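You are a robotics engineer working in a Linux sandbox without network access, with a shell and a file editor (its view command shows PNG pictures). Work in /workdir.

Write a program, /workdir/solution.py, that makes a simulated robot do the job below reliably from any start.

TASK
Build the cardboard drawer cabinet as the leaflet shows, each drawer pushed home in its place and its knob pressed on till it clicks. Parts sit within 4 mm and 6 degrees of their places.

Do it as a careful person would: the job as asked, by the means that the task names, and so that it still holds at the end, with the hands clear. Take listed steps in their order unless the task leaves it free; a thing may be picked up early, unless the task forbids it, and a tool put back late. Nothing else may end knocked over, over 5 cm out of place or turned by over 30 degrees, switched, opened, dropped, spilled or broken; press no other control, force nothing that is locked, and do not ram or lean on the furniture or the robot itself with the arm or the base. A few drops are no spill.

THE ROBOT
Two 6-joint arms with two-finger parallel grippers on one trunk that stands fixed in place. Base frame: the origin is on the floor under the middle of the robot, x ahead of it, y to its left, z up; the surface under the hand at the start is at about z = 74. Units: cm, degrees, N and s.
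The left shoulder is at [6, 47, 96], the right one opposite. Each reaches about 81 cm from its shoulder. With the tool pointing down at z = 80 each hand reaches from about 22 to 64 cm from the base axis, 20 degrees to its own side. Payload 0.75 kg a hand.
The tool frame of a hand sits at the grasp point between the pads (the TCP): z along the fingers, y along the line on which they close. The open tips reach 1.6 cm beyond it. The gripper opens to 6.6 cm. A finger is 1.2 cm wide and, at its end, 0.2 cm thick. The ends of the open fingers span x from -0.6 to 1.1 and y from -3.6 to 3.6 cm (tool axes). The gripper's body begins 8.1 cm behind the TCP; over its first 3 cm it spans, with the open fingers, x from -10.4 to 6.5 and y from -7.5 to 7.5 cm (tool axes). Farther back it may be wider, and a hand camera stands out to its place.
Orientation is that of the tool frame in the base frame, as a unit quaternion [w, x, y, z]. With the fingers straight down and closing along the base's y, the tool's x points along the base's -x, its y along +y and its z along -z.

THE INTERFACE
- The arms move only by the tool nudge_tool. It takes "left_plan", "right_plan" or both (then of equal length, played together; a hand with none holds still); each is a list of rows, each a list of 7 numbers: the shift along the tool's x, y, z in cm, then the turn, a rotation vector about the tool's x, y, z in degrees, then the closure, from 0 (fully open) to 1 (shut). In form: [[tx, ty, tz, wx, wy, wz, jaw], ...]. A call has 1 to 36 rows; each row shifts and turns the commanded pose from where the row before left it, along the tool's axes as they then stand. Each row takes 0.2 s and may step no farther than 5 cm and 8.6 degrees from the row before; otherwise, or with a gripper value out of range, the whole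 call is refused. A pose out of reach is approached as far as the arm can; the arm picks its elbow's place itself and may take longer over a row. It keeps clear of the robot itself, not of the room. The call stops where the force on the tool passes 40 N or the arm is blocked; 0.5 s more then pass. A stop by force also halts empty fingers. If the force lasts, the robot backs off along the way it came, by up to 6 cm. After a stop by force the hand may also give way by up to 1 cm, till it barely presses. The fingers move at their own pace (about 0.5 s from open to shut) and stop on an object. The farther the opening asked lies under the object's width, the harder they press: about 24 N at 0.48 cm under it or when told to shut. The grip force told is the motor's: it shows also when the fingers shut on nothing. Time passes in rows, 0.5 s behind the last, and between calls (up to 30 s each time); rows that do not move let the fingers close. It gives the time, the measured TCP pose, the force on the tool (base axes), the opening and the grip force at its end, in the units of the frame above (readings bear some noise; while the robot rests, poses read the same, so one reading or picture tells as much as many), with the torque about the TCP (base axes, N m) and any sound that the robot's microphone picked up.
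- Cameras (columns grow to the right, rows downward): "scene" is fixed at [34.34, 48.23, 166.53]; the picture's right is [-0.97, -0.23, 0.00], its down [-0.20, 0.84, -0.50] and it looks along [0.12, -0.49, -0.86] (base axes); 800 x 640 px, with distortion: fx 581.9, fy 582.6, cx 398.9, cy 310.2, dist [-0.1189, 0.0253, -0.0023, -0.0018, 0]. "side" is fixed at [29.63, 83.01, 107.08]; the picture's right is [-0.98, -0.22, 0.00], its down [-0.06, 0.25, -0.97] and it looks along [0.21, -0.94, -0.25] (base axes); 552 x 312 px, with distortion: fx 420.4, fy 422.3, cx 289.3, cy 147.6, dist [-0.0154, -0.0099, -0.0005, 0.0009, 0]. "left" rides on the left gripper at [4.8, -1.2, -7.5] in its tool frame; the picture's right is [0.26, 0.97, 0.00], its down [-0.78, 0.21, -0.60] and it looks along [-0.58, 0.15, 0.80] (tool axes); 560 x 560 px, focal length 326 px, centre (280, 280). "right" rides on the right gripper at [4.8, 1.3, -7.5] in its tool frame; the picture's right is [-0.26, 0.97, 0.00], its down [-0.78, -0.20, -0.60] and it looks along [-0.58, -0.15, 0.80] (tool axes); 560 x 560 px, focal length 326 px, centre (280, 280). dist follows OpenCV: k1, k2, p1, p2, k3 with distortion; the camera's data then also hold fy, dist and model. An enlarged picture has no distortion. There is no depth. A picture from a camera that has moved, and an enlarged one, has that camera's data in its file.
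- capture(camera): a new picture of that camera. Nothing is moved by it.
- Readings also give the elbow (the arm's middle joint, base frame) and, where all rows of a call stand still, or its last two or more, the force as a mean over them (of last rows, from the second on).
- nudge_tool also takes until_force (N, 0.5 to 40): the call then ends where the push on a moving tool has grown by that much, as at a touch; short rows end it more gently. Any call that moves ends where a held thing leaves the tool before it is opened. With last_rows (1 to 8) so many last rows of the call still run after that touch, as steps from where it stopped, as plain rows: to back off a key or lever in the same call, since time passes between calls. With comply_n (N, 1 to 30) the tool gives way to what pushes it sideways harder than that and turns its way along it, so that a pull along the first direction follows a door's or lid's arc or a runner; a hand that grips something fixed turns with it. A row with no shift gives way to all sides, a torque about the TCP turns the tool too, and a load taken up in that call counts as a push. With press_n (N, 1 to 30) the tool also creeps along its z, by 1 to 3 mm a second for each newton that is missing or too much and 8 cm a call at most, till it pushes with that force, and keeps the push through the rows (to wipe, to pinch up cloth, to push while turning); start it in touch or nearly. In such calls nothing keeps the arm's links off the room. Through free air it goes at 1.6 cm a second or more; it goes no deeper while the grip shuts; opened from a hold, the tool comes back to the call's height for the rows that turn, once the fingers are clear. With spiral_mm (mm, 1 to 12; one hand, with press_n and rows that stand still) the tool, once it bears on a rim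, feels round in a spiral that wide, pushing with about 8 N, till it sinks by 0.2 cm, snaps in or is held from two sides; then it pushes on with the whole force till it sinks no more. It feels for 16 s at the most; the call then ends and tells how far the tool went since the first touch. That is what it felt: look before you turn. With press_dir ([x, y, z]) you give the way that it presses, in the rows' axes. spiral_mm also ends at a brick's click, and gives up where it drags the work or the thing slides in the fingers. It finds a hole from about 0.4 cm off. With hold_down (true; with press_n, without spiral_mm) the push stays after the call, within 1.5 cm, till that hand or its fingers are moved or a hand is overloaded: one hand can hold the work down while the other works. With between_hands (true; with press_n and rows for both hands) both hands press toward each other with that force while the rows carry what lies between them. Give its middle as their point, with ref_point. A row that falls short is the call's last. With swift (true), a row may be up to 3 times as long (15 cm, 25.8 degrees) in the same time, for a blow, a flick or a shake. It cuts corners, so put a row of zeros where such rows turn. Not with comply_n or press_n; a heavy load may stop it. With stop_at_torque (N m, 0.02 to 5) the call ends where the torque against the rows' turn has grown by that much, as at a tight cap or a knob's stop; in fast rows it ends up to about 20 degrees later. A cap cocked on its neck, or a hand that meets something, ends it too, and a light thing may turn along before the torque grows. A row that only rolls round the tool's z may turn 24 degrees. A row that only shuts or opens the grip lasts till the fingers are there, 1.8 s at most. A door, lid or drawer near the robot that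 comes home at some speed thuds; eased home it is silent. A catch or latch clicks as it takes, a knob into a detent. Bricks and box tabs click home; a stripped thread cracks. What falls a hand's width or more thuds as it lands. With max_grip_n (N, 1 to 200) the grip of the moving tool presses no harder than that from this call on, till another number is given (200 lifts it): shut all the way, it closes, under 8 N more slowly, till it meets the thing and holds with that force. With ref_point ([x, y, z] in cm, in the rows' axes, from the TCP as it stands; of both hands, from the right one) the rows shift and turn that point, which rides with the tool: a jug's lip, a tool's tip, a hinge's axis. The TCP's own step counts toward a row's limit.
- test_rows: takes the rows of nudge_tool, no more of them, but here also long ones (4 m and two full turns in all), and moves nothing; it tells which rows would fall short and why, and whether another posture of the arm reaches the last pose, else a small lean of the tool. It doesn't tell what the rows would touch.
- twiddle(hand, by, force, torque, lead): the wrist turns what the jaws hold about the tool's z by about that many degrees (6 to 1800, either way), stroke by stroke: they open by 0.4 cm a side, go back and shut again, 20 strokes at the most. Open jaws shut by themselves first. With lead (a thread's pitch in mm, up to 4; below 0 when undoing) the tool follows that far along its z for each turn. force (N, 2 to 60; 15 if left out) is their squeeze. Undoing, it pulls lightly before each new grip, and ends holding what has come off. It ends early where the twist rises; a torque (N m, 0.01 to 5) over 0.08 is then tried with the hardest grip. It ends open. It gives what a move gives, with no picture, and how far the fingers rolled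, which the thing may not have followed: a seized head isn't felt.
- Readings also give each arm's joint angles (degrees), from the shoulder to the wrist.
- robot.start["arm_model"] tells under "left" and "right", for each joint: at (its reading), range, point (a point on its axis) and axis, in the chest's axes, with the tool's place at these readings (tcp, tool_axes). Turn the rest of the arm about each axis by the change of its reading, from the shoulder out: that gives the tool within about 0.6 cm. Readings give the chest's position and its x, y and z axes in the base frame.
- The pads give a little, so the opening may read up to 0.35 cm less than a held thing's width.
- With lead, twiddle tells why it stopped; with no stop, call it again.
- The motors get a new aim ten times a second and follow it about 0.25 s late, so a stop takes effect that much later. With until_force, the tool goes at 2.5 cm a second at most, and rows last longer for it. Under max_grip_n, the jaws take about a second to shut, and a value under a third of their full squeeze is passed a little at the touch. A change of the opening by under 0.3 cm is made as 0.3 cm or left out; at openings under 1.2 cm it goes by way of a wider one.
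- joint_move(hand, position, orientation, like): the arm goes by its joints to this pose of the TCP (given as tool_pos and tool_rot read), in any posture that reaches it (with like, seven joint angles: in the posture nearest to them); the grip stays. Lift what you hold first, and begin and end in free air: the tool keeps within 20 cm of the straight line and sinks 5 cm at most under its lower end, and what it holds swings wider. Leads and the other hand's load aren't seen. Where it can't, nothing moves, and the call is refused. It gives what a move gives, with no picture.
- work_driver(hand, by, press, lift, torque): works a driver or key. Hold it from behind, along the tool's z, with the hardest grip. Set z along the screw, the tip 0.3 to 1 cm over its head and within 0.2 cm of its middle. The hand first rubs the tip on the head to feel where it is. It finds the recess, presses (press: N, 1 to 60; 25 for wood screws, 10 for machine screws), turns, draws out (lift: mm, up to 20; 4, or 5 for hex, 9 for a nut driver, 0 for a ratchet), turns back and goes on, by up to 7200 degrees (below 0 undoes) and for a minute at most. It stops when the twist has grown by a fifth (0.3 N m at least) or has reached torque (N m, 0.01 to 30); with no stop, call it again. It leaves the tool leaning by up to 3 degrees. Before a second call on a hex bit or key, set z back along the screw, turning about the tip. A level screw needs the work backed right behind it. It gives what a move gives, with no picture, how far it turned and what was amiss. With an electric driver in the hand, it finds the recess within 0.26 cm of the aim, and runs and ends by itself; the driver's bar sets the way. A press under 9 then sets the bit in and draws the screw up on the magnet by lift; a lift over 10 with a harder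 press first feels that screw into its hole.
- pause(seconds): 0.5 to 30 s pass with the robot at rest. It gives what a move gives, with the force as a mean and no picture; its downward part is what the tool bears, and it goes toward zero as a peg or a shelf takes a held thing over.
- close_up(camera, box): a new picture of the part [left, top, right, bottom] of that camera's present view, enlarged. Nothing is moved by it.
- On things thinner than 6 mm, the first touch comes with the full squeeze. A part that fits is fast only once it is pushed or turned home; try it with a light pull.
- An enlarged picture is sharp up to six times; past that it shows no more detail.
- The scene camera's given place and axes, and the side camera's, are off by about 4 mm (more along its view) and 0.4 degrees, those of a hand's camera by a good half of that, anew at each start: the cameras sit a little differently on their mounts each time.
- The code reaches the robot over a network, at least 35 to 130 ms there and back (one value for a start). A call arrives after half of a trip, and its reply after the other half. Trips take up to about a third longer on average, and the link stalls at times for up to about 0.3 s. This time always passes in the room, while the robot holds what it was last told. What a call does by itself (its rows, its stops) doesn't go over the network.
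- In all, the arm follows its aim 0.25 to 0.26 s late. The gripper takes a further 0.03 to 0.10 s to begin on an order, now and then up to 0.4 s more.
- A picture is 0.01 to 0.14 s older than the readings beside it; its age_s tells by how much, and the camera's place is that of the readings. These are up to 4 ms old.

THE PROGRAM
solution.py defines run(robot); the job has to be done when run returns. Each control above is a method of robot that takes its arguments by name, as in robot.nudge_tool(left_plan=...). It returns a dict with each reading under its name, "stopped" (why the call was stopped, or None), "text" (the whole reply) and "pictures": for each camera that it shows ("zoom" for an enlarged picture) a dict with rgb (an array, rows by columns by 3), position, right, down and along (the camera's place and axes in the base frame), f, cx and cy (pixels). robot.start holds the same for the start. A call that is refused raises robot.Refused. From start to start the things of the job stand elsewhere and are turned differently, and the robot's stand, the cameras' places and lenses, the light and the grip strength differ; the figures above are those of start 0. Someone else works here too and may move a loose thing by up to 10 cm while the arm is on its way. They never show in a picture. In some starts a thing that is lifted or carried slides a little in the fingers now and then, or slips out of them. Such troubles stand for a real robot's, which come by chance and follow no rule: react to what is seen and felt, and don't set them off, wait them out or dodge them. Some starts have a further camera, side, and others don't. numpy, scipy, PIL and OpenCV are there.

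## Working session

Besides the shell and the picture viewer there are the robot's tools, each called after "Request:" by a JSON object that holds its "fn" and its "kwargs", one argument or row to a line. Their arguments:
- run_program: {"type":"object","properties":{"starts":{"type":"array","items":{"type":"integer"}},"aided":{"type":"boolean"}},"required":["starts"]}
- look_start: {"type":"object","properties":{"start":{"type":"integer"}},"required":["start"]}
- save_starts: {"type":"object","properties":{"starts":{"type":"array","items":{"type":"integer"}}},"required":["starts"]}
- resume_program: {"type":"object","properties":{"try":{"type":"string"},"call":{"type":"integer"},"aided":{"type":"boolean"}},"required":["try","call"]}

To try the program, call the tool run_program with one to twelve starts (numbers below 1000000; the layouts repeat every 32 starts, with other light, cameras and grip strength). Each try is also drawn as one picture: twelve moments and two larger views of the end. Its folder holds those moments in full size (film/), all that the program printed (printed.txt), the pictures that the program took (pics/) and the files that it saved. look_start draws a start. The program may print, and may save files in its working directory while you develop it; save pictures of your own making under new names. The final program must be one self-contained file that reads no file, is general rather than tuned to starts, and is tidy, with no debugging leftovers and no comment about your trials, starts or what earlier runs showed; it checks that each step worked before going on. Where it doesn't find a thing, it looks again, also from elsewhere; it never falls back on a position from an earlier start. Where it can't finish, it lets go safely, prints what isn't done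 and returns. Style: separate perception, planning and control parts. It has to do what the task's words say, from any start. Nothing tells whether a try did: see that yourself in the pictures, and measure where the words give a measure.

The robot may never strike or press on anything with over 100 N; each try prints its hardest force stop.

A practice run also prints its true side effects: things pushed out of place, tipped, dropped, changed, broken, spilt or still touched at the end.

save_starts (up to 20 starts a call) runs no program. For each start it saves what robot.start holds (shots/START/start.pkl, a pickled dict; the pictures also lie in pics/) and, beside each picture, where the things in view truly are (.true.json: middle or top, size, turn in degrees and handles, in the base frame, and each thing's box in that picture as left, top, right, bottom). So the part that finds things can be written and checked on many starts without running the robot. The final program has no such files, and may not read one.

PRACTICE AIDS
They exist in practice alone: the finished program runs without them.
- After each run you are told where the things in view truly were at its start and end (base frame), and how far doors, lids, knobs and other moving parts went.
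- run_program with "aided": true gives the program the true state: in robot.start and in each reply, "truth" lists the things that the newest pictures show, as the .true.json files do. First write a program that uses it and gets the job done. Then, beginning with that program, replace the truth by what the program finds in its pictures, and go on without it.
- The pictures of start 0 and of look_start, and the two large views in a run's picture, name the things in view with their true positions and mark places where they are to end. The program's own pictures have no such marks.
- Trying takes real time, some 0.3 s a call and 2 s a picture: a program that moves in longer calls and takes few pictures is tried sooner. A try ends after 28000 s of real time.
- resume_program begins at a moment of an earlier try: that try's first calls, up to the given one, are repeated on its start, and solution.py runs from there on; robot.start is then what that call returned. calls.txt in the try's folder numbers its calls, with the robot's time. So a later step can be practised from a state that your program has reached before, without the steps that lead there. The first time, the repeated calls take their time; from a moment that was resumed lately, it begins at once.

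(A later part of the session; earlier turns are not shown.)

```bash
cd /workdir; cat src/g_planner.py
```

```text
from e2_eyes import *  # dev

# =============================================================================
# Planning, part 1: free space, postures and paths
# Joint angles here are the true ones.
# =============================================================================

PLATFORM_FRONT, PLATFORM_TOP, FARTHEST = 16.5, 83.5, 78.0
TRAVEL_MARGIN, MOTOR_END, MOTOR_ROOM = 2.0, np.array([-9.2, 0, -11.0]), 4.3


class Room:
    """What an arm has to keep clear of: shapes, the table, the robot's own stand and the room's wall."""

    def __init__(self, obstacles, table, floor=TRAY_TOP, margin=0.0):
        self.obstacles = [(shape, inverse(T), apply(T, shape.middle)) for shape, T in obstacles]
        self.table, self.floor, self.margin = table, floor, margin

    def clearance(self, balls):
        """For each set of balls its least distance from everything, as far as the travel margin."""
        centres, radii = balls[..., :3].reshape(-1, 3), balls[..., 3].ravel() + self.margin
        free = np.full(len(radii), TRAVEL_MARGIN)
        if self.table is not None:
            x, y, z = centres.T
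            fixed = [z - self.floor, y - self.table.right, FARTHEST - x, np.maximum(x - PLATFORM_FRONT, z - PLATFORM_TOP)]
            free = np.minimum(free, np.min(fixed, axis=0) - radii)
        low, high = centres.min(0), centres.max(0)
        for shape, back, middle in self.obstacles:
            if np.linalg.norm(middle - middle.clip(low, high)) < shape.radius + radii.max() + TRAVEL_MARGIN:
                local = apply(back, centres)
                near = np.flatnonzero(np.maximum(local - shape.high, shape.low - local).max(1) - radii < free)
                if len(near):
                    free[near] = np.minimum(free[near], shape.clearance(local[near]) - radii[near])
        return free.reshape(balls.shape[:-1]).min(-1)


def placed_balls(poses, balls):
    centres = np.einsum("mij,nj->mni", poses[:, :3, :3], balls[:, :3]) + poses[:, None, :3, 3]
    return np.concatenate([centres, np.broadcast_to(balls[:, 3:], (*centres.shape[:2], 1))], axis=2)


def arm_balls(hand, angles, opening, load=()):
    """For each posture the balls round the hand, the forearm and the load's points (tool axes)."""
    poses, joints, _ = hand.arm.kinematics.chain(np.atleast_2d(angles))
    own = np.vstack([hand_balls(hand.side, round(opening, 1)), np.pad(np.reshape(load, (-1, 3)), ((0, 0), (0, 1)))])
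    forearm = joints[:, 2, None] + np.linspace(0, 0.85, 6)[:, None] * (joints[:, 3] - joints[:, 2])[:, None]
    return np.concatenate([placed_balls(poses, own), np.pad(forearm, ((0, 0), (0, 0), (0, 1)), constant_values=3.8)], axis=1)


def swept_balls(side, poses, opening):
    """The hand's balls along straight lines between tool poses of one orientation."""
    places = np.concatenate([np.linspace(a, b, 2 + int(np.linalg.norm(b - a) / 0.8)) for a, b in itertools.pairwise(poses[:, :3, 3])])
    steps = np.repeat(poses[:1], len(places), axis=0)
    steps[:, :3, 3] = places
    return placed_balls(steps, hand_balls(side, round(opening, 1)))


def strain(hand, angles):
    """How awkward postures are: near a joint's end, with a straight wrist or with much roll; inf where impossible."""
    reading = angles - hand.parent.offsets
    slack = np.minimum(reading - JOINT_LOW, JOINT_HIGH - reading) / DEG
    cost = (np.maximum(1 - slack / 18, 0) ** 2).sum(-1) + np.maximum(2 - np.abs(reading[..., 4]) / (11 * DEG), 0) ** 2
    cost += 0.4 * (reading[..., 3] / (90 * DEG)) ** 2 + 0.1 * (reading[..., 5] / (90 * DEG)) ** 2 + 0.2 * (reading[..., 4] < 0)
    for barred in hand.barred:
        cost = np.where(np.abs(angles - barred).max(-1) < 7 * DEG, np.inf, cost)
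    return np.where(np.nan_to_num(slack.min(-1), nan=-1) > 0, cost, np.inf)


def postures(hand, poses):
    """For ways of a few tool poses each (..., k, 4, 4): the angles at each pose, and the way's strain.
    The robot keeps the gripper's motor well away from its stand."""
    angles = np.stack([hand.arm.kinematics.solve(poses, flipped) for flipped in (False, True)])
    jumps = np.nan_to_num(np.abs(np.diff(angles, axis=-2))).max((-1, -2), initial=0) > 60 * DEG
    motor = poses[..., :3, :3] @ MOTOR_END + poses[..., :3, 3]
    cramped = np.maximum(motor[..., 0] - PLATFORM_FRONT, motor[..., 2] - PLATFORM_TOP).min(-1) < MOTOR_ROOM
    costs = np.where(jumps | cramped, np.inf, strain(hand, angles).max(-1))
    return np.where((costs[0] <= costs[1])[..., None, None], angles[0], angles[1]), costs.min(0)


def grow_path(start, goal, passable, detours):
    """Postures that join the start to the goal: from both a tree grows toward the detours until they meet. None if they don't."""
    def distance(a, b):
        return np.linalg.norm((a - b) * [1, 1, 0.8, 0.4, 0.5, 0.3])

    trees = [[start]], [[goal]]
    for n, q in enumerate(detours):
        branch = min(trees[n % 2], key=lambda branch: distance(branch[-1], q))
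        q = q + (branch[-1] - q) * max(1 - 25 * DEG / max(distance(branch[-1], q), DEG), 0)
        if passable(branch[-1], q):
            trees[n % 2].append(branch + [q])
            for other in sorted(trees[1 - n % 2], key=lambda other: distance(other[-1], q))[:2]:
                if passable(q, other[-1]):
                    return (branch + [q] + other[::-1])[:: -1 if n % 2 else 1]
    return None


def find_path(hand, room, start, goal, opening, load, margin):
    """Postures after the start that lead to the goal on straight joint moves; None if there is no such path.
    It keeps the margin from everything, except near ends that have less."""
    kinematics = hand.arm.kinematics
    ends = kinematics.tool([start, goal])
    at_ends = room.clearance(arm_balls(hand, [start, goal], opening, load))

    def is_free(angles):
        away = np.linalg.norm(kinematics.tool(angles)[:, None, :3, 3] - ends[:, :3, 3], axis=2)
        needed = np.minimum(margin, (at_ends - 0.25 + 0.09 * margin * np.maximum(away - 1.5, 0)).min(1))
        return np.all(room.clearance(arm_balls(hand, angles, opening, load)) >= needed)

    def passable(a, b):
        angles = np.linspace(a, b, 2 + int((np.abs(b - a) * [55, 55, 45, 20, 25, 12]).sum() / 1.6))
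        return is_free(angles[::-7]) and is_free(angles)

    def detours():
        """Postures for the start's side and the goal's by turns: first plain ways out, then ever wilder ones."""
        rng = np.random.default_rng(0)
        for back, up in ((0, 4), (4, 2), (0, 9), (4, 8), (9, 3), (9, 9), (3, 16)):
            for T, q in zip(ends, (start, goal)):
                out = kinematics.nearest(lifted(T @ shift(z=-back), (0, 0, up)), q)
                yield out if np.all((out > JOINT_LOW) & (out < JOINT_HIGH)) else q - 1.5 * up * DEG * np.eye(6)[1]
        for scatter in np.linspace(0.3, 2.0, 500):
            q = start + rng.uniform() * (goal - start) + scatter * DEG * (rng.normal(size=6) * [20, 14, 18, 20, 24, 25] - [0, 18, 0, 0, 0, 0])
            q = np.clip(q, JOINT_LOW + 3 * DEG, JOINT_HIGH - 3 * DEG)
            if kinematics.tool(q)[0, 3] < max(*ends[:, 0, 3], 54) + 3:
                yield q

    path = [start, goal] if passable(start, goal) else grow_path(start, goal, passable, detours())
    if path is None:
        return None
    shortened = [0]
    while shortened[-1] < len(path) - 1:
        last = shortened[-1]
        shortened.append(next(n for n in range(len(path) - 1, last, -1) if n == last + 1 or passable(path[last], path[n])))
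    return [path[n] for n in shortened[1:]]


# =============================================================================
# Planning, part 2: which hand takes a part how, and by which route it gets to its place
# =============================================================================

HOVER, HANDOVER_COST, REGRASP_COST = 5.0, 4.0, 6.0
LIFTING_REACH = 52.0  # with the wrist farther out, the shoulder can hardly lift the plinth


@dataclass(eq=False)
class Stroke:
    """A hand's straight way to a grasp on a part that is at a pose, with the joint angles at the way's points."""

    hand: Hand
    grasp: Grasp
    part: np.ndarray
    angles: np.ndarray
    cost: float
    entry: list = None
    lift: float = 0.0


@dataclass(eq=False)
class Step:
    """One move of a route: "pick", "hand over" (with the giver's stroke first), "put down" or "fit"."""

    action: str
    strokes: list

    @property
    def cost(self):
        return sum(stroke.cost for stroke in self.strokes)


def cheapest(options):
    """Of several series of strokes, each with its best first, the best stroke of all; None if there is none."""
    return min(filter(None, (next(strokes, None) for strokes in options)), key=lambda stroke: stroke.cost, default=None)


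def tightness(clearance):
    return math.inf if clearance < 0.05 else 2.0 * max(1 - clearance / 0.7, 0) ** 2


def lift_for(kind, T, obstacles):
    """How far a part has to go straight up to be clear of its neighbours."""
    points = apply(T, kind.points)
    tops = [points[:, 2].min() + 2.0]
    for shape, other in obstacles:
        corners = apply(other, shape.vertices)
        if np.linalg.norm(points[:, None, :2] - corners[::1 + len(corners) // 40, :2], axis=2).min() < 4.5:
            tops.append(corners[:, 2].max())
    return min(max(tops) - points[:, 2].min() + 1.5, 7.5)


def picks(hand, kind, T, obstacles, table, grasps=None, give=0.0):
    """The strokes by which the hand can take up a part that rests at T, the least strained first. It may brush other things by give."""
    grasps = grasps or kind.grasps
    lift = lift_for(kind, T, obstacles)
    at = T @ np.array([grasp.pose for grasp in grasps])
    ways = np.stack([at @ shift(z=-HOVER), at, shift(z=lift) @ at], axis=1)
    angles, costs = postures(hand, ways)
    costs += [grasp.cost for grasp in grasps]
    if kind is PLINTH:
        costs += (np.fmax(hand.arm.kinematics.stretch(angles[:, 1]) - LIFTING_REACH, 0) / 3) ** 2
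    floor = min(apply(T, kind.shape.vertices)[:, 2].min(), TRAY_TOP) - 0.1
    room, own = Room(obstacles, table, floor, -give), Room([(kind.shape, T)], None)
    for i in np.argsort(costs)[: np.isfinite(costs).sum()]:
        if placed_balls(at[i : i + 1], hand_balls(hand.side, 1.0))[0, :, 2].min() < floor - give:
            continue
        coming, going = swept_balls(hand.side, ways[i, :2], grasps[i].opening), swept_balls(hand.side, ways[i, 1:], grasps[i].width)
        clearance = room.clearance(np.concatenate([coming, going])).min()
        if clearance > 0.05 and own.clearance(coming).min() > -0.07 and room.clearance(arm_balls(hand, angles[i], 1.0)[:, -6:]).min() > 0:
            yield Stroke(hand, grasps[i], T, angles[i], costs[i] + tightness(clearance), lift=lift)


def fittings(hand, place, base, obstacles, table, grasps=None):
    """The strokes by which the hand can bring a part into its place on a host at base, the least strained first."""
    kind = place.kind
    options = list(itertools.product(range(len(place.entries)), kind.symmetries if grasps else kind.symmetries[:1], grasps or kind.grasps))
    at = np.array([place.pose @ S @ grasp.pose for _, S, grasp in options])
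    shifts = np.array([[pose(point) for point in entry] for entry in place.entries])[[n for n, _, _ in options]]
    ways = base @ shifts @ at[:, None]
    ways = np.concatenate([ways, ways[:, -1:] @ shift(z=-HOVER)], axis=1)
    angles, costs = postures(hand, ways)
    costs += [grasp.cost + 0.7 * n for n, _, grasp in options]
    room = Room(obstacles, table, TRAY_TOP - 0.2)
    for i in np.argsort(costs)[: np.isfinite(costs).sum()]:
        n, S, grasp = options[i]
        clearance = room.clearance(swept_balls(hand.side, ways[i, -2:], grasp.opening)).min()
        if clearance > 0.05:
            clearance = min(clearance, room.clearance(swept_balls(hand.side, ways[i, :-1], grasp.width)).min())
        if clearance > 0.05 and room.clearance(arm_balls(hand, angles[i], 1.0)[:, -6:]).min() > 0:
            for S, twin in [(S, grasp)] if grasps else kind.twins[grasp]:
                yield Stroke(hand, twin, place.pose @ S, angles[i], costs[i] + tightness(clearance), entry=place.entries[n])


def touched(things, balls):
    return [thing for thing in things if Room([(thing.kind.shape, thing.pose)], None).clearance(balls) < 0.1]


def in_the_way_in(things, place, base):
    """Those of the things that a part would brush on its way into its place on a host at base."""
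    return touched(things, np.pad(apply(base, place.sweep), ((0, 0), (0, 1)), constant_values=0.7))


@functools.cache
def turns_in_air():
    ups = [v for v in itertools.product((-1, 0, 1), repeat=3) if any(v)]
    tipped = [inverse(frame((0, 0, 0), up, np.cross(up, (0.3, 0.5, 0.8)))) for up in ups]
    return np.array([turn(Z, yaw) @ T for T in tipped for yaw in range(0, 360, 24)])


@functools.lru_cache(maxsize=4000)
def link_costs(kind, grasp):
    """Rough costs of getting from a grasp to each of the kind's grasps: in the air, and by way of the table."""
    relative = inverse(grasp.pose) @ kind.grasp_poses
    apart = np.degrees(np.arccos(relative[:, 2, 2].clip(-1, 1)))
    in_air = np.where(apart > 50, HANDOVER_COST + ((apart - 115) / 70) ** 2, np.inf)
    giver = Room([(hand_shape(round(opening, 1)), np.eye(4)) for opening in (grasp.width, grasp.opening)] + [(CAMERA_SHAPE, np.eye(4))], None)
    for opening in {other.opening for other in kind.grasps}:
        same = np.flatnonzero(np.isfinite(in_air) & [other.opening == opening for other in kind.grasps])
        if len(same):
            clearances = giver.clearance(placed_balls(relative[same], hand_balls("right", round(opening - 0.7, 1))))
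            in_air[same] += [tightness(c / 2) for c in clearances]
    by_table = np.full(len(relative), np.inf)
    for rest in kind.rests:
        first, second = np.degrees(np.arccos(-(rest @ grasp.pose)[2, 2].clip(-1, 1))), np.degrees(np.arccos(-(rest @ kind.grasp_poses)[:, 2, 2].clip(-1, 1)))
        if first < 76 and is_steady(kind, rest):
            by_table = np.minimum(by_table, np.where(second < 76, REGRASP_COST + (first / 50) ** 2 + (second / 50) ** 2, np.inf))
    return in_air + kind.grasp_costs, by_table + kind.grasp_costs


def is_steady(kind, rest):
    """Whether a part can be left like that: not a panel on its edge, and not the back where it can't be pinched."""
    return kind is not BACK and (kind is not WALL or abs(rest[2, 0]) > 0.9)


def eyes_round(target, distance, azimuths, elevations):
    return np.array([target + distance * (direction(a) * math.cos(e * DEG) + Z * math.sin(e * DEG)) for a in azimuths for e in elevations])


def share_shown(shape, T, eye, bodies):
    """How much of the shape shows from the eye past the bodies, as a share of the square round it."""
    middle = apply(T, shape.middle)
    sight = frame(middle, middle - eye, -Z + 0.01 * X)
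    rays = apply(sight, np.mgrid[-1:1:16j, -1:1:16j, 0:0:1j].reshape(3, -1).T * shape.radius) - eye
    reach = shape.cast(apply(inverse(T), eye), rays @ T[:3, :3])[0]
< truncated lines 282-283 >
...body, shift(*-eye) @ at) for body, at in bodies])) / len(rays)


class Planner:
    def __init__(self, world):
        self.world = world
        self.hands = list(world.hands.values())

    def other(self, hand):
        return self.hands[1 - self.hands.index(hand)]

    def path(self, hand, goal, opening):
        """A path from where the hand is, with what it holds, past everything else."""
        other = self.other(hand)
        room = Room(self.world.obstacles([hand.load]) + other.bodies(), self.world.table)
        load = () if hand.load is None else apply(hand.load.local, hand.load.kind.points)
        paths = (find_path(hand, room, hand.angles, goal, opening, load, margin) for margin in (TRAVEL_MARGIN - 0.1, 0.8))
        return next(filter(None, paths), None)

    @functools.cache
    def parking(self, hand):
        """A posture that leaves the table to the other arm and hides the least of it from the scene camera."""
        outward, eye = 1 if hand.side == "left" else -1, self.world.lenses["scene"].given[:3, 3]
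        rays = np.mgrid[28:66:14j, -56:46:36j, 77:77:1j].reshape(3, -1).T - eye
        options = DEG * np.array([[outward * waist, -38, 116, 0, 82, 0] for waist in (10, -5, 30, -25, 50, -45, 75)])
        cameras = [(Shape([box((-6, 6), (-6, 6), (-8, 3), DARK)]), view.given) for name, view in self.world.lenses.items() if name not in self.world.hands]
        options = options[Room(cameras, Table()).clearance(arm_balls(hand, options, FULL_OPENING)) > TRAVEL_MARGIN - 0.1]
        hiding = [hidden(rays, [(shape, shift(*-eye) @ T) for shape, T in hand.arm.kinematics.bodies(q, FULL_OPENING)]).mean() for q in options]
        return options[np.argmin(hiding + 0.003 * np.arange(len(options)))]

    def easiest(self, hand, angles, costs, room, opening):
        """The least costly of the postures that is free, or None."""
        load = () if hand.load is None else apply(hand.load.local, hand.load.kind.points)
        costs = costs + 0.3 * np.nan_to_num(np.abs(angles - hand.angles).max(1))
        for i in np.argsort(costs)[: min(np.isfinite(costs).sum(), 600)]:
            if room.clearance(arm_balls(hand, angles[i], opening, load))[0] > TRAVEL_MARGIN - 0.1:
                return angles[i]
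        return None

    def facing(self, hand, target, eyes):
        """Postures and their strain, eye by eye, in which the hand's camera sees the target above the fingers."""
        cameras = [frame(eye, target - eye, -Z + 0.01 * X) @ turn(Z, roll) @ turn(X, -17) for eye in eyes for roll in range(0, 360, 20)]
        angles, costs = postures(hand, (np.array(cameras) @ inverse(self.world.mounts[hand.side]))[:, None])
        return angles[:, 0], costs.reshape(len(eyes), -1)

    def viewpoint(self, hand, target, distance, azimuths=range(0, 360, 30), elevations=(50, 65, 80)):
        angles, costs = self.facing(hand, target, eyes_round(target, distance, azimuths, elevations))
        return self.easiest(hand, angles, costs.ravel(), Room(self.world.obstacles(), self.world.table), FULL_OPENING)

    def watching(self, hand, stroke, thing, T):
        """A free posture from which the hand sees much of a part at T while the other hand makes its stroke; None if there is none."""
        working = [stroke.hand.arm.kinematics.bodies(q, stroke.grasp.opening) for q in stroke.angles]
        obstacles, target = self.world.obstacles([thing]), apply(T, thing.shape.middle)
        camera = self.world.cameras[hand.side].pose
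        eyes = np.vstack([*(eyes_round(target, near + 0.9 * thing.shape.radius, range(0, 360, 20), (18, 32, 48)) for near in (17, 24)), camera[:3, 3]])
        angles, costs = self.facing(hand, target, eyes)
        ahead = apply(inverse(camera @ turn(X, 17)), target)
        angles[-1], costs[-1] = hand.angles, np.inf
        if unit(ahead)[2] > math.cos(16 * DEG) and ahead[2] < 36:
            costs[-1, -1] = -0.3
        shown = np.array([np.isfinite(row).any() and share_shown(thing.shape, T, eye, obstacles + working[-2]) for eye, row in zip(eyes, costs)], float)
        shown /= np.linalg.norm(eyes - target, axis=1)
        costs += np.where(shown > 0, -5 * np.sqrt(shown / max(shown.max(), 1e-9)), np.inf)[:, None]
        room = Room(obstacles + [body for bodies in working for body in bodies] + [(thing.shape, shift(z=6) @ T)], self.world.table, margin=1.0)
        return self.easiest(hand, angles, costs.ravel(), room, FULL_OPENING)

    def holding(self, hand, roof, stroke, point):
        """A stroke by which the hand can bear on the roof's front near a point while the other hand makes its stroke; None if there is none.
        The hand leans in its arm's plane, where the joints are strong."""
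        working = [body for q in stroke.angles for body in stroke.hand.arm.kinematics.bodies(q, stroke.grasp.opening)]
        across, shoulder = apply(inverse(roof.pose), np.array([point, hand.arm.kinematics.shoulder]))
        holds = []
        for spot in HOLDING_SPOTS:
            closing = direction(heading(spot - shoulder) + 90)
            holds += pinches(spot, closing, -Z, range(-50, 51, 10), 0.0, 0.15 * abs(spot[0] - 0.7 * across[0]) + 2.5 * (spot[1] > 0), gap=0, rise=0.5)
        room = Room(working, None, margin=1.0)
        options = picks(hand, ROOF, roof.pose, self.world.obstacles([roof]), self.world.table, holds)
        rated = [(option.cost + 3 * tightness(room.clearance(arm_balls(hand, option.angles[:2], 0.0)).min() / 2.5), option) for option in options]
        cost, best = min(rated, key=lambda entry: entry[0], default=(math.inf, None))
        return best if cost < math.inf else None

    def showing(self, hand, camera):
        """A free posture in which the hand shows the telling side of its load to a fixed camera; None if there is none."""
        thing, eye = hand.load, self.world.cameras[camera].pose[:3, 3]
        spots = [(x, y, z) for x in (38, 48) for y in (-12, 2, 16) for z in (100, 108)]
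        parts = np.concatenate([pose(spot) @ turns_in_air() @ pose(-thing.shape.middle) for spot in spots])
        facing = np.einsum("ni,ni->n", parts[:, :3, :3] @ thing.kind.telling, unit(eye - parts[:, :3, 3]))
        parts, facing = parts[facing > 0.55], facing[facing > 0.55]
        angles, costs = postures(hand, (parts @ inverse(thing.local))[:, None])
        for i in np.flatnonzero(np.isfinite(costs)):
            links = hand.arm.kinematics.bodies(angles[i, 0], hand.arm.opening)[1:3]
            costs[i] += 4 * hidden(apply(parts[i], thing.shape.vertices[:8]) - eye, [(shape, shift(*-eye) @ T) for shape, T in links]).mean() - facing[i]
        return self.easiest(hand, angles[:, 0], costs, Room(self.world.obstacles([thing]), self.world.table), hand.arm.opening)

    def handover(self, kind, giver, given, taker, taken, obstacles):
        """The best meeting of both hands in the air, or None."""
        table = self.world.table
        spots = [(x, y, z) for x in (36, 44, 52) for y in (-6, 6) for z in (93, 101)]
        parts = np.concatenate([pose(spot) @ turns_in_air() @ pose(-kind.shape.middle) for spot in spots])
        costs = np.array([0.04 * (z - 93) + 0.5 * (not table.is_bare(np.array([[x, y]]))[0]) for x, y, z in spots]).repeat(len(turns_in_air()))
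        sides = []
        for hand, grasp in ((giver, given), (taker, taken)):
            wrists = (parts @ grasp.pose @ shift(z=-HAND_LENGTH))[:, :3, 3]
            costs = costs + np.where((np.linalg.norm(wrists - hand.arm.kinematics.shoulder, axis=1) < 60) & (wrists[:, 2] > 88), 0, np.inf)
        parts, costs = parts[np.isfinite(costs)], costs[np.isfinite(costs)]
        for hand, grasp in ((giver, given), (taker, taken)):
            at = parts @ grasp.pose
            ways = np.stack([at @ shift(z=-HOVER - 1), at], axis=1)
            angles, strains = postures(hand, ways)
            sides.append((hand, grasp, angles, ways, strains))
            costs = costs + strains
        rooms = Room(obstacles, None, margin=1.0), Room([], table)
        for i in np.argsort(costs)[: min(np.isfinite(costs).sum(), 20)]:
            clearances = []
            for (hand, grasp, angles, ways, _), (other, held, across, _, _) in (sides, sides[::-1]):
                facing = Room(other.arm.kinematics.bodies(across[i, 1], held.width), None)
                load = apply(inverse(grasp.pose), kind.points)
                clearances += [room.clearance(arm_balls(hand, angles[i], grasp.opening, load)).min() - 1.2 for room in rooms]
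                clearances.append(facing.clearance(swept_balls(hand.side, ways[i], grasp.opening)).min())
                clearances.append(facing.clearance(arm_balls(hand, angles[i], grasp.width)).min())
            if min(clearances) > 0.1:
                return Step("hand over", [Stroke(hand, grasp, parts[i], angles[i], costs[i] / 2) for hand, grasp, angles, _, _ in sides])
        return None

    def put_down(self, kind, giver, given, taker, taken, obstacles, steady=True):
        """The best way to leave the part on a free piece of the table for the next grasp, or None."""
        table = self.world.table
        room, reach = table.room_at(obstacles), np.linalg.norm(kind.shape.high - kind.shape.low) / 2
        rests = [rest for rest in kind.rests if (is_steady(kind, rest) or not steady) and max((rest @ grasp.pose)[2, 2] for grasp in (given, taken)) < -0.2]
        parts = np.array([flat_pose(x, y, TABLE_TOP, yaw) @ rest for x, y in table.free_spots(room, 0.6 * reach + 1) for yaw in range(0, 360, 20) for rest in rests])
        if len(parts) == 0:
            return None
        costs = sum(postures(hand, (parts @ grasp.pose)[:, None])[1] for hand, grasp in ((giver, given), (taker, taken)))
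        roomy = (i for i in np.argsort(costs)[: np.isfinite(costs).sum()] if room[table.index(apply(parts[i], kind.points))].min() > 1.2)
        for i in itertools.islice(roomy, 12):
            strokes = [next(picks(hand, kind, parts[i], obstacles, table, [grasp]), None) for hand, grasp in ((giver, given), (taker, taken))]
            if None not in strokes:
                return Step("put down", strokes)
        return None

    def route(self, thing, goals, shunned=(), most=4):
        """The cheapest steps from where the part is to the end of one of the strokes that goals(hand, grasps) gives."""
        kind, table, obstacles = thing.kind, self.world.table, self.world.obstacles([thing])
        ends = {(stroke.hand, stroke.grasp): stroke for hand in self.hands for stroke in reversed(list(goals(hand, None)))}
        queue, order, done = [], itertools.count(), set()
        beyond = HANDOVER_COST + min((stroke.cost for stroke in ends.values()), default=math.inf)

        def penalty(grasp):
            return 3.0 * shunned.count(grasp)

        def push(cost, hold, steps, link=None):
            ahead = 0 if hold is None else min(ends[hold].cost - hold[1].cost if hold in ends else math.inf, beyond)
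            if cost + ahead < math.inf and hold not in done:
                heapq.heappush(queue, (cost + ahead, next(order), cost, hold, steps, link))

        if thing.loose:
            for hand in self.hands:
                for stroke in picks(hand, kind, thing.pose, obstacles, table, give=thing.give):
                    push(stroke.cost + penalty(stroke.grasp), (hand, stroke.grasp), [Step("pick", [stroke])])
        else:
            hold = (thing.parent, replace(thing.parent.grasp, pose=inverse(thing.local)))
            ends.update({hold: replace(stroke, cost=stroke.cost + penalty(thing.parent.grasp)) for stroke in itertools.islice(goals(hold[0], [hold[1]]), 1)})
            push(0.0, hold, [])
        trials = 0
        while queue and trials < 250:
            _, _, cost, hold, steps, link = heapq.heappop(queue)
            if hold is None:
                return steps
            if hold in done:
                continue
            if link is not None:
                trials += 1
                step = link[0](kind, *link[1], *hold, obstacles)
                if step is not None:
                    push(cost + 0.3 * step.cost + penalty(hold[1]), hold, steps + [step])
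                continue
            done.add(hold)
            if hold in ends:
                push(cost + ends[hold].cost - hold[1].cost, None, steps + [Step("fit", [ends[hold]])])
            if len(steps) < most:
                in_air, by_table = link_costs(kind, hold[1])
                for i in np.flatnonzero(np.isfinite(in_air)) if kind is not PLINTH else ():
                    push(cost + in_air[i], (self.other(hold[0]), kind.grasps[i]), steps, (self.handover, hold))
                for i, hand in itertools.product(np.flatnonzero(np.isfinite(by_table)), self.hands):
                    push(cost + by_table[i], (hand, kind.grasps[i]), steps, (self.put_down, hold))
        return None

    def best_pick(self, thing, without=()):
        obstacles = self.world.obstacles([thing, *without])
        return cheapest(picks(hand, thing.kind, thing.pose, obstacles, self.world.table, give=thing.give) for hand in self.hands)

    def hindrances(self, thing, place, grasps=None):
        """The loose parts that are in the thing's way into its place, or in the way of the hand that takes or fits it, if they leave it no other."""
        world, base = self.world, self.world.host_of(place).pose
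        loose = [other for other in world.loose() if other not in (thing, world.plinth)]

        def best_fitting(thing, without=()):
            obstacles = world.obstacles([thing, *world.firm_on(thing), *without])
            return cheapest(fittings(hand, place, base, obstacles, world.table, grasps) for hand in self.hands)

        found = in_the_way_in(loose, place, base)
        for best in [best_fitting] + [self.best_pick] * thing.loose:
            if not found and best(thing) is None and (stroke := best(thing, loose)):
                found = touched(loose, arm_balls(stroke.hand, stroke.angles, stroke.grasp.opening).reshape(-1, 4))
        return found

    def aside(self, kind, hand, grasp, obstacles):
        """The best way to put a part down, or None: if it can be, not before the cabinet and not on its edge."""
        aprons = [[(apron, self.world.plinth.pose)] for apron in APRONS if self.world.built()]
        options = ((steady, apron) for steady in (True, False) for apron in [*aprons, []])
        return next(filter(None, (self.put_down(kind, hand, grasp, hand, grasp, obstacles + apron, steady) for steady, apron in options)), None)

    def route_to_place(self, thing, place, shunned=()):
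        obstacles, base = self.world.obstacles([thing]), self.world.host_of(place).pose
        return self.route(thing, lambda hand, grasps: fittings(hand, place, base, obstacles, self.world.table, grasps), shunned)

    def route_to_rest(self, thing, T, shunned=(), most=3):
        obstacles = self.world.obstacles([thing])
        return self.route(thing, lambda hand, grasps: picks(hand, thing.kind, T, obstacles, self.world.table, grasps), shunned, most)
```

```bash
cd /workdir; cat dev/t37.py; cat dev/t23.py; cat dev/seg.sh; ls runs/034_start10 | head -60; grep -n "slipped" runs/034_start10/log.txt | cut -c1-250
```

```text
from t23 import *
import re
def move(run,c):
    for l in open('/workdir/runs/%s/moves.txt'%run):
        if int(l.split()[0])==c:
            a=[np.array(x.split(),float) for x in re.findall(r'\[([^\],]*)\]',l)]; return a[0]*M.DEG,a[1]*M.DEG
for run,c in (('034_start24',222),('034_start25',251),('034_start27',258),('032_start4',282)):
    fs=sorted(glob.glob('/workdir/runs/%s/m/*_deck_*.pkl'%run),key=lambda s:int(s.split('_')[-1][:-4]))
    for f in fs:
        eyes=hooks.load(M,R(),f)[0]; w=eyes.world
        if w.hands['right'].load is not None: break
    L,Rr=w.hands['left'],w.hands['right']; deck=Rr.load
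    Rr.arm.q=move(run,c-1)[0]; q,dq=move(run,c)
    Q=np.linspace(q-dq,q,9)+L.parent.offsets
    B=M.arm_balls(L,Q,6.6)
    print(run,'deck',deck.middle.round(1),'local',deck.local[:3,3].round(2),'left from',L.arm.kinematics.tool(Q[0])[:3,3].round(1),'to',L.arm.kinematics.tool(Q[-1])[:3,3].round(1))
    M.TRAVEL_MARGIN=20
    import g_planner; g_planner.TRAVEL_MARGIN=20
    print('  deck ',M.Room([(deck.shape,deck.pose)],None).clearance(B).round(1))
    print('  arm  ',M.Room(Rr.bodies(),None).clearance(B).round(1))
    print('  cab  ',M.Room([(t.kind.shape,t.pose) for t in w.built()],None).clearance(B).round(1))
import sys,glob,time,math
sys.path.insert(0,'/workdir/dev'); sys.path.insert(0,'/workdir/src')
import l_job as M, numpy as np, hooks, cv2
class R: pass
def ck(run,pat,i=0):
    fs=sorted(glob.glob('/workdir/runs/%s/ck_%s*.pkl'%(run,pat)),key=lambda s:int(s.split('_')[-1][:-4]))
    return hooks.upgrade(M,hooks.load(M,R(),fs[i])[0])
if __name__=='__main__':
  for run,pat in [a.split(':') for a in sys.argv[1:]]:
    job=ck(run,pat); w=job.world; P=w.plinth
    S=M.sites(w); d=[]
    for T in S:
        if len(d)<40 and not any(a<2.5 and b<12 for a,b in (M.gap_between(T,o) for o in d)): d.append(T)
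    print(run,'at',P.pose[:2,3],round(M.heading(P.pose[:3,0])),'cost %.0f'%M.rehearse(w,P.pose,200),len(S),len(d))
    for T in d[:9]:
        r=job.planner.route_to_rest(P,T,most=1)
        print('   ',T[:2,3],round(M.heading(T[:3,0])),'%.0f'%M.rehearse(w,T,200),hooks.describe(r))
    im=np.repeat((w.table.bare*200).astype(np.uint8)[...,None],3,2)
    for t in w.things: im[w.table.footprint(t.shape,t.pose),2]=255; im[w.table.footprint(t.shape,t.pose),1]=0
    cv2.imwrite('v/tab_%s.png'%run,cv2.resize(im[::-1,::-1],None,fx=2,fy=2,interpolation=0))
#!/bin/bash
# seg.sh run from to : first sight of each thing in each picture
awk "/$2/{f=1} f{print} f&&/$3/&&!/$2/{exit}" runs/$1/log.txt | awk '/^   #/{k=$1 $3; if(seen[k]++) next} {print}' | cut -c1-${4:-130} | grep -v " -- " | sed 's/ wide//'
calls.txt
ck_back_54.pkl
ck_find_parts_0.pkl
ck_lower_wall_1_92.pkl
ck_lower_wall_2_133.pkl
ck_lower_wall_3_171.pkl
ck_lower_wall_3_187.pkl
ck_lower_wall_3_205.pkl
ck_lower_wall_3_216.pkl
ck_lower_wall_3_230.pkl
ck_lower_wall_3_233.pkl
ck_lower_wall_3_244.pkl
ck_lower_wall_3_247.pkl
ck_set_out_plinth_33.pkl
film
film.png
log.txt
m
moves.txt
o
pics
printed.txt
settle.txt
solution.py
401:!! SETBACK the wall has slipped out of the left hand t=289 call=187
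```

```bash
cd /workdir; cat src/j_scout.py; cat dev/hooks.py
```

```text
from i_motion import *  # dev

# =============================================================================
# Control, part 3: taking the cameras round to find the parts
# =============================================================================

SPOTS = np.array([(x, y, TRAY_TOP + 1) for x in (32, 46, 60) for y in range(-52, 50, 16)])


def shifting_leeway(thing):
    """How far a resting part may have been nudged; one in its holder hardly moves by itself."""
    if thing.slot:
        return resting_doubt(thing.kind, thing.pose, 0.5, 3, 0.3, 3)
    return resting_doubt(thing.kind, thing.pose, 1.0, 7, *((0.02, 0.1) if thing.kind is PLINTH else (0.3, 3)))


class Scout:
    def __init__(self, world, eyes, planner, motion):
        self.world, self.eyes, self.planner, self.motion = world, eyes, planner, motion

    def survey(self):
        """Finds the parts, and learns on them how the arms and cameras truly stand."""
        world, eyes = self.world, self.eyes
        self.clear_view()
        tiles = eyes.overview(["scene"], WORK_AREA)
        world.table.take(tiles)
        eyes.look_for([model for model in self.sought() if model not in (WALL, BACK, KNOB)], tiles, WORK_AREA)
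        if world.plinth is None:
            self.hunt(PLINTH)
        self.review(eyes.shots(eyes.fixed, [world.plinth]), [world.plinth])
        views = [view for hand in world.hands.values() for view in self.tour(hand)]
        for view in tiles:
            view.pose = world.cameras[view.camera].pose
        world.table = Table()
        world.table.take(tiles + views)
        for thing in world.loose():
            if thing.misses and thing is not world.plinth and not thing.slot:
                world.forget(thing)
        eyes.look_for(self.sought(), tiles + views, WORK_AREA)
        world.lost = [kind for kind in world.missing() if kind is not KNOB]

    def sought(self):
        """The models of what is missing. As long as no panel is known, they are looked for as they stand in their rack."""
        missing = self.world.missing()
        return [RACK] + [kind for kind in missing if kind not in (WALL, BACK)] if missing.count(WALL) + missing.count(BACK) == len(RACKED) else missing

    def tour(self, hand):
        """Views of all that lies on the hand's side of the table; while parts are missing, of all that is not bare there."""
        world, views, visited = self.world, self.calibrate(hand), [self.world.plinth.middle]
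        waiting = [thing for thing in world.loose() if thing is not world.plinth and self.nearer_hand(thing.middle) is hand]
        while waiting:
            visited.append(np.mean([thing.middle for thing in waiting if np.linalg.norm(thing.middle - waiting[0].middle) < 17], axis=0))
            waiting = [thing for thing in waiting[1:] if np.linalg.norm(thing.middle - visited[-1]) > 12]
            views += self.visit(visited[-1])
        for spot in SPOTS if set(world.missing()) - {KNOB} or any(thing.misses for thing in world.loose()) else ():
            covered = not world.table.is_bare(spot + np.mgrid[-4:4:3j, -4:4:3j, 0:0:1j].reshape(3, -1).T).mean() > 0.6
            if covered and self.nearer_hand(spot) is hand and np.linalg.norm(spot - visited, axis=1).min() > 12:
                visited.append(spot)
                views += self.visit(spot)
        self.motion.park(hand)
        return views

    def clear_view(self):
        for hand in self.world.hands.values():
            self.motion.park(hand)

    def nearer_hand(self, point):
        return self.world.hands["left" if point[1] > 0 else "right"]

    def calibrate(self, hand):
        """Looks at the plinth from three sides."""
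        plinth, views = self.world.plinth, []
        toward = heading(hand.arm.kinematics.shoulder - plinth.middle)
        for distance, azimuths, elevations in ((26, (-20, 0, 20), (50, 60)), (19, (50, 70), (45, 60)), (22, (-50, -70), (45, 60))):
            angles = self.planner.viewpoint(hand, plinth.middle, distance, [toward + a for a in azimuths], elevations)
            if angles is not None:
                self.motion.go(hand, angles)
                views.append(self.eyes.shoot(hand.side))
                self.review(views[-1:], [plinth])
        return views

    def visit(self, spot):
        """The view (if there is one) of a spot from an empty hand; what is known to lie there is checked."""
        first = self.nearer_hand(spot)
        for hand in (first, self.planner.other(first)):
            angles = self.planner.viewpoint(hand, spot, 27, elevations=(50, 65, 80)) if hand.load is None else None
            if angles is not None:
                self.motion.go(hand, angles, FULL_OPENING)
                views = [self.eyes.shoot(hand.side)]
                self.review(views, self.around(spot, 18))
                return views
        return []

    def around(self, point, radius):
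        """The loose parts near a point, the nearest first."""
        gaps = {thing: np.linalg.norm(thing.middle - point) - 0.5 * thing.shape.radius for thing in self.world.loose()}
        return sorted((thing for thing in gaps if gaps[thing] < radius), key=gaps.get)

    def review(self, views, things):
        """Measures resting parts and counts how often in a row each was not there."""
        for thing in things:
            found = self.eyes.measure(views, thing, shifting_leeway(thing))
            thing.misses = 0 if found else thing.misses + (found is not None)

    def make_sure(self):
        """Takes another look at parts that were not where they were believed to be, and searches for those that are gone."""
        world = self.world
        if world.plinth.misses and world.plinth.loose:
            self.find_cabinet()
        if any(thing.misses and thing.slot for thing in world.loose()):
            self.find_rack()
        for thing in world.loose():
            if (thing.misses or thing.fumbles > 1) and thing is not world.plinth:
                self.visit(thing.middle)
                if max(thing.misses - bool(thing.slot), thing.fumbles) > 1:
                    world.forget(thing)
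        while world.lost:
            if (kind := world.lost.pop()) in world.missing():
                self.hunt(kind)

    def find_cabinet(self):
        plinth = self.world.plinth
        self.clear_view()
        area = np.clip(plinth.middle[:2] + [[-24], [24]], *WORK_AREA)
        self.eyes.find_cabinet(self.eyes.overview(["scene"], area), area)
        self.review(self.eyes.shots(self.eyes.fixed, [plinth]), [plinth])
        self.visit(plinth.middle)
        if plinth.misses:
            raise Setback("the cabinet is nowhere to be seen")

    def find_rack(self):
        """Looks for the rack anew, for its tray may have been moved."""
        panels = [thing for thing in self.world.loose() if thing.slot]
        middle = np.mean([panel.middle for panel in panels], axis=0)
        self.clear_view()
        area = np.clip(middle[:2] + [[-18], [18]], *WORK_AREA)
        tiles = self.eyes.overview(["scene"], area)
        misses = [min(panel.misses, 1) for panel in panels]
        views = self.visit(middle)
        self.eyes.find_rack(panels, tiles + views, area)
        for panel, count in zip(panels, misses):
            panel.misses = count

    def hunt(self, kind):
        """Searches for a missing part: first near where it was last seen, from afar and then with the hands' cameras."""
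        world, eyes = self.world, self.eyes
        wanted = world.missing().count(kind)
        near = apply(world.last_seen[kind], kind.shape.middle) if kind in world.last_seen else None

        def found(views, area):
            eyes.look_for([RACK] if RACK in self.sought() and kind in (WALL, BACK) else [kind] * (wanted if kind is KNOB else 1), views, area)
            return world.missing().count(kind) < wanted

        self.clear_view()
        for area in [WORK_AREA] if near is None else [np.clip(near[:2] + [[-16], [16]], *WORK_AREA), WORK_AREA]:
            tiles = eyes.overview(["scene"], area)
            self.review(tiles, world.loose())
            if found(tiles, area):
                return
        for spot in sorted(SPOTS, key=lambda spot: np.linalg.norm(spot - (SPOTS.mean(0) if near is None else near))):
            views = self.visit(spot)
            if views and found(views + tiles, np.clip(spot[:2] + [[-14], [14]], *WORK_AREA)):
                return
        world.phantoms.clear()
        raise Setback(f"the {kind.name} is nowhere to be seen")
"""development only: logging, overlays, checkpoints"""
import sys,pickle,time,os,traceback,builtins
sys.path.insert(0,'/workdir/src'); sys.path.insert(0,'/workdir/dev')
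import numpy as np, cv2
np.set_printoptions(linewidth=200,suppress=True,precision=2)
LOG=None
class Done(Exception): pass
S={'n':0,'truth':None,'t':0,'calls':0}
def log(*a):
    print(*a,file=LOG or sys.stdout,flush=True)
def overlay(M,view,items,name,scale=1.3):
    im=np.clip(view.rgb*view.gains,0,255)[:,:,::-1]; im=(255*(im/255.)**.7).astype(np.uint8)
    scale=scale if view.size[0]<700 else 1
    im=cv2.resize(im,None,fx=scale,fy=scale,interpolation=cv2.INTER_CUBIC)
    for k,(o,col) in enumerate(items):
        for p in (o+.5)*scale-.5: cv2.circle(im,(int(p[0]*16),int(p[1]*16)),12,col,-1,cv2.LINE_AA,4)
    cv2.imwrite(name,im,[cv2.IMWRITE_JPEG_QUALITY,88])
def registry(M,robot):
    R={'robot':robot}
    for k in [M.PLINTH,M.DECK,M.ROOF,M.KNOB,M.WALL,M.BACK,*M.DRAWERS.values()]:
        R[k.name]=k; R[k.name+'/shape']=k.shape
    for p in M.LEAFLET: R['place/'+p.name]=p
    return R
def save(M,robot,obj,name):
    ids={id(v):k for k,v in registry(M,robot).items()}
    class P(pickle.Pickler):
        def persistent_id(s,o): return ids.get(id(o))
        def reducer_override(s,o):
            if isinstance(o,M.View):
                d=dict(o.__dict__); d['levels']=[]; d.pop('pic',None); d.pop('items',None)
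                if not S.get('images'): d['rgb']=None
                return object.__new__,(M.View,),d
            return NotImplemented
    with open(name,'wb') as f: P(f).dump(obj)
def load(M,robot,name):
    R=registry(M,robot)
    class U(pickle.Unpickler):
        def persistent_load(s,k): return R[k]
        def find_class(s,mod,name):
            if (mod.startswith('built') and mod!='builtins') or os.path.exists('/workdir/src/%s.py'%mod):
                o=M
                for p in name.split('.'): o=getattr(o,p)
                return o
            return super().find_class(mod,name)
    with open(name,'rb') as f: return U(f).load()
def describe(route):
    if route is None: return 'NONE'
    def g(s):
        T=s.hand.arm.kinematics.tool(s.angles[1]); return '%s w%.2f tilt%d c%.1f%s'%(s.hand.side[0],s.grasp.width,np.degrees(np.arccos(-T[2,2])),s.cost,'F' if s.angles[1,4]<0 else '')
    return ' | '.join(st.action+' '+','.join(g(s) for s in st.strokes)+(str(st.strokes[0].part[:3,3].round()) if st.action in('hand over','put down') else '') for st in route)
def truth_report(M):
    tr=S['truth'] or []; pl=[t for t in tr if 'plinth' in t['name']]
    if not pl: return
    B=M.flat_pose(*pl[0]['centre'][:2],74,pl[0]['yaw']); out=[]
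    for t in tr:
        p=M.apply(M.inverse(B),t['centre'])
        if t is not pl[0] and abs(p[0])<11.5 and abs(p[1])<9: out.append('%s%s y%.0f t%.0f'%(t['name'].replace('cabinet ','').replace(' drawer','').split()[-1],p.round(1),(t['yaw']-pl[0]['yaw']+90)%180-90,t['tilt']))
    log('  TRUTH plinth',pl[0]['centre'],pl[0]['yaw'],'; '.join(out))
def install(M,robot):
    global LOG
    LOG=open('log.txt','a'); os.makedirs('o',exist_ok=True); S['truth']=robot.start.get('truth'); S['t0']=time.time()
    shoot,sight,accept,send,settle=M.Eyes.shoot,M.Eyes.sight,M.Eyes.accept,M.Arm.send,M.Arm.settle
    for nm in ('capture','close_up','nudge_tool','pause','twiddle','test_rows','joint_move'):
        def wrap(f):
            def g(**k):
                if time.time()-S['t0']>S.get('limit',1e9) or os.path.exists('/workdir/dev/STOP') or os.path.exists('STOP'): raise Done
                r=f(**k); S['calls']+=1; S['reply']=r; S['t']=r.get('time_s',S['t'])
                if r.get('pictures'): S['truth']=r.get('truth'); S['pic']=list(r['pictures'].values())[0]
                return r
            return g
        setattr(robot,nm,wrap(getattr(robot,nm)))
    def shoot2(self,camera,*a,**k):
        v=shoot(self,camera,*a,**k)
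        if v is not None: S['n']+=1; v.n=S['n']; v.items=[]; v.pic=S['pic']; v.call=S['calls']; overlay(M,v,[],'o/%03d.jpg'%v.n)
        return v
    def sight2(self,view,thing,*a,**k):
        T0,sl=self.world.belief.relative(self.world.cameras[view.camera],thing); D=self.world.belief.doubt(sl)
        t=time.time(); s=sight(self,view,thing,*a,**k); d=M.step_between(T0@M.pose(thing.shape.middle),s.fit.pose@M.pose(thing.shape.middle))
        name=thing.place.name if thing.place else thing.kind.name
        if s.in_view or not thing.loose: log('   #%d %s %s%s%s s%.2f n%d c%.2f'%(view.n,view.camera,name,'(held)' if isinstance(thing.parent,M.Hand) else '',' wide' if a and a[0] is not None else '',s.fit.support,s.fit.count,s.colour),'ok' if s.found else 'NO' if s.in_view else '--',d[:3],(d[3:]/M.DEG).round(1))
        if s.in_view:
            bl=M.in_the_way(thing.shape,T0,self.blockers(view,thing))
            view.items.append((M.outline_of(view,thing.shape,s.fit.pose,bl,count=1000,spacing=4).pixels,(255,0,255) if s.found else (0,0,255)))
            overlay(M,view,view.items,'o/%03d.jpg'%view.n)
            if S.get('keep'): pickle.dump(dict(pic=view.pic,camera=view.camera,gains=view.gains,pose=view.pose,solids=[x.__dict__ for x in thing.shape.solids],T=T0,D=D,bl=[([x.__dict__ for x in b.solids],T) for b,T in bl],name=name),open('o/%03d_%s.pkl'%(view.n,name.replace(' ','_')),'wb'))
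        return s
    def accept2(self,*a,**k):
        s=accept(self,*a,**k)
        if s>25: log('      surprise %.0f'%s)
        return s
    def send2(self,poses,**k):
        q0=self.q; send(self,poses,**k); r=S['reply']; S['t']=r['time_s']; self.command=self.kinematics.nearest(self.aim,self.q)
        if S.get('q') is not None: print(S['calls'],self.side,'err0',(q0-S['q'])/M.DEG,'err',(self.q-S['q'])/M.DEG,'cmd',(self.command-S['q'])/M.DEG,'sense',self.sense.round(),file=open('settle.txt','a'))
        print(S['calls'],self.side,'n',len(poses),'q',(self.q/M.DEG).round(1),'dq',((self.q-q0)/M.DEG).round(1),'lead',((self.command-self.q)/M.DEG).round(1),'at',self.read[:3,3].round(1),'F',r[self.side+'_ft_force'],file=open('moves.txt','a'))
        extra=[l for l in r['text'].split('\n') if l and not l.startswith(('time_s','left_','right_','left joints','right joints','chest','stops so far','stopped in'))]
        if r['stopped'] or extra: log('   t=%.0f'%r['time_s'],self.side,'STOP' if r['stopped'] else '',r['stopped'] or '',' | '.join(extra)[:300])
        return r
    def settle2(self,q,within,W,*a,**k):
        S['q']=q; c=S['calls']; m0=np.linalg.norm(W@self.kinematics.jacobian(q)@(q-self.q)); m=settle(self,q,within,W,*a,**k)
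        S['q']=None; log('    settle %.2f -> %.2f in %d'%(m0,m,S['calls']-c)); return m
    M.Eyes.shoot,M.Eyes.sight,M.Eyes.accept,M.Arm.send,M.Arm.settle=shoot2,sight2,accept2,send2,settle2
    def trace(cls,name,after=None,indent=' '):
        f=getattr(cls,name,None)
        if f is None: return
        def g(self,*a,**k):
            log('%s%s'%(indent,name),*[x.name if hasattr(x,'name') else x.side if hasattr(x,'side') else x.kind.name if hasattr(x,'kind') else '' for x in a],'t=%.0f call=%d real=%.0f'%(S['t'],S['calls'],time.time()-S['t0']))
            r=f(self,*a,**k)
            if after: after(self,r,*a)
            return r
        setattr(cls,name,g)
    for n in ('pick','tow','hand_over','put_down','fit','tell_direction','push_home','straighten','set_aside','clear_way'): trace(M.Skills,n)
    trace(M.Skills,'post_watcher',lambda s,r,*a:log('    watcher',r,s.world.cameras[r[0]].pose[:3,3].round()),'  ')
    for n in ('hunt','visit','calibrate','find_cabinet','find_rack'): trace(M.Scout,n)
    trace(M.Skills,'close_on',lambda s,r,h,t,g:log('    shut %.2f of %.2f off'%(h.arm.opening,g.width),(t.local@g.pose)[:3,3]),'  ')
    trace(M.Skills,'inspect',lambda s,r,t,*a:log('    built at',t.local[:3,3]),'  ')
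    measure=M.Eyes.measure
    def measure2(self,views,thing,leeway):
        S['m']=S.get('m',0)+1
        if views: save(M,robot,(self,views,thing,leeway),'m/%03d_%s_%d.pkl'%(views[0].n,thing.kind.name.replace(' ','_'),S['m']))
        return measure(self,views,thing,leeway)
    M.Eyes.measure=measure2; os.makedirs('m',exist_ok=True)
    route=M.Planner.route
    def route2(self,*a,**k):
        t=time.time(); r=route(self,*a,**k); log('  route',describe(r),'%.1fs'%(time.time()-t)); return r
    M.Planner.route=route2
    adopt=M.Eyes.adopt
    def adopt2(self,kind,T,cov,margin,views):
        log('  found',kind.name,M.apply(T,kind.shape.middle).round(1),'margin %.0f'%margin); return adopt(self,kind,T,cov,margin,views)
    M.Eyes.adopt=adopt2
    init=M.Setback.__init__
    def init2(self,*a): log('!! SETBACK',*a,'t=%.0f call=%d'%(S['t'],S['calls'])); init(self,*a)
    M.Setback.__init__=init2
    attempt=M.Job.attempt
    def attempt2(self,name,action):
        short=name.replace('fit the ','').replace(' the ',' ')
        if short in S.get('stop',()) or self.tries[name]>S['patience']: raise Done
        log('==',short,'t=%.0f call=%d real=%.0f'%(S['t'],S['calls'],time.time()-S['t0']))
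        save(M,robot,(self,S['calls'],S['n']),'ck_%s_%d.pkl'%(short.replace(' ','_'),S['calls']))
        try: return attempt(self,name,action)
        finally:
            truth_report(M); log('  BELIEF',' '.join('%s%s'%(t.place.name.replace(' drawer',''),M.offset_of(t)) for t in self.world.built() if not t.firm))
    M.Job.attempt=attempt2
    bear=M.Arm.bear
    def bear2(self,q,tq):
        bear(self,q,tq); r=S['reply']; log('    bear',self.side,'lead',(tq/M.STIFFNESS/M.DEG).round(1),'moved',M.apply(self.read,M.FINGERTIP)-M.apply(self.kinematics.tool(q),M.FINGERTIP),'turned',(M.step_between(self.kinematics.tool(q),self.read)[3:]/M.DEG).round(1),'F',r[self.side+'_ft_force']); return r
    M.Arm.bear=bear2
    advance=M.Skills.advance
    def advance2(self,ins,*p):
        S['adv',ins.place.name]=S.get(('adv',ins.place.name),0)+1
        if S['adv',ins.place.name]>S['advances']: raise Done
        log('   advance from',(M.inverse(ins.host.pose)@ins.thing.pose-ins.stroke.part)@np.append(ins.front,1),'call=%d'%S['calls']); advance(self,ins,*p)
        log('   advanced to',(M.inverse(ins.host.pose)@ins.thing.pose-ins.stroke.part)@np.append(ins.front,1),'turn',(M.step_between(ins.stroke.part,M.inverse(ins.host.pose)@ins.thing.pose)[3:]/M.DEG).round(1),'short %.2f'%ins.short_of(ins.release),'asked',p[0])
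    M.Skills.advance=advance2
    return S
def run(M,robot,resume=None,stop=(),keep=False,then=None,patience=6,advances=16,limit=1e9):
    S['limit']=limit; install(M,robot); S['patience']=patience; S['advances']=advances; S['stop']=stop; S['keep']=keep
    try:
        if resume:
            job,S['calls'],S['n']=load(M,robot,resume)
            if not hasattr(job.link,'arms'): job.link.arms={s:h.arm for s,h in job.world.hands.items()}
            job.link.read_at=-10; upgrade(M,job)
            if then: return then(job)
            job.work(); job.wind_up()
        else: M.run(robot)
    except Done: pass
    except Exception: log(traceback.format_exc()); print(traceback.format_exc()[-600:])
    log('END t=%.0f calls=%d real=%.0f'%(S['t'],S['calls'],time.time()-S['t0']))

def upgrade(M,job):
    import collections
    w=job.world
    job.__dict__.setdefault('touch_ups',collections.Counter()); w.__dict__.setdefault('phantoms',[])
    w.last_seen={k:(v if np.ndim(v)==2 else M.pose(v)) for k,v in w.last_seen.items()}
    for h in w.hands.values(): h.__dict__.setdefault('barred',[]); h.__dict__.setdefault('secure',True)
    for t in w.belief.members:
        if isinstance(t,M.Thing): t.__dict__.setdefault('slot',None); t.__dict__.setdefault('fumbles',0); t.__dict__.setdefault('give',0.0)
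    return job
```

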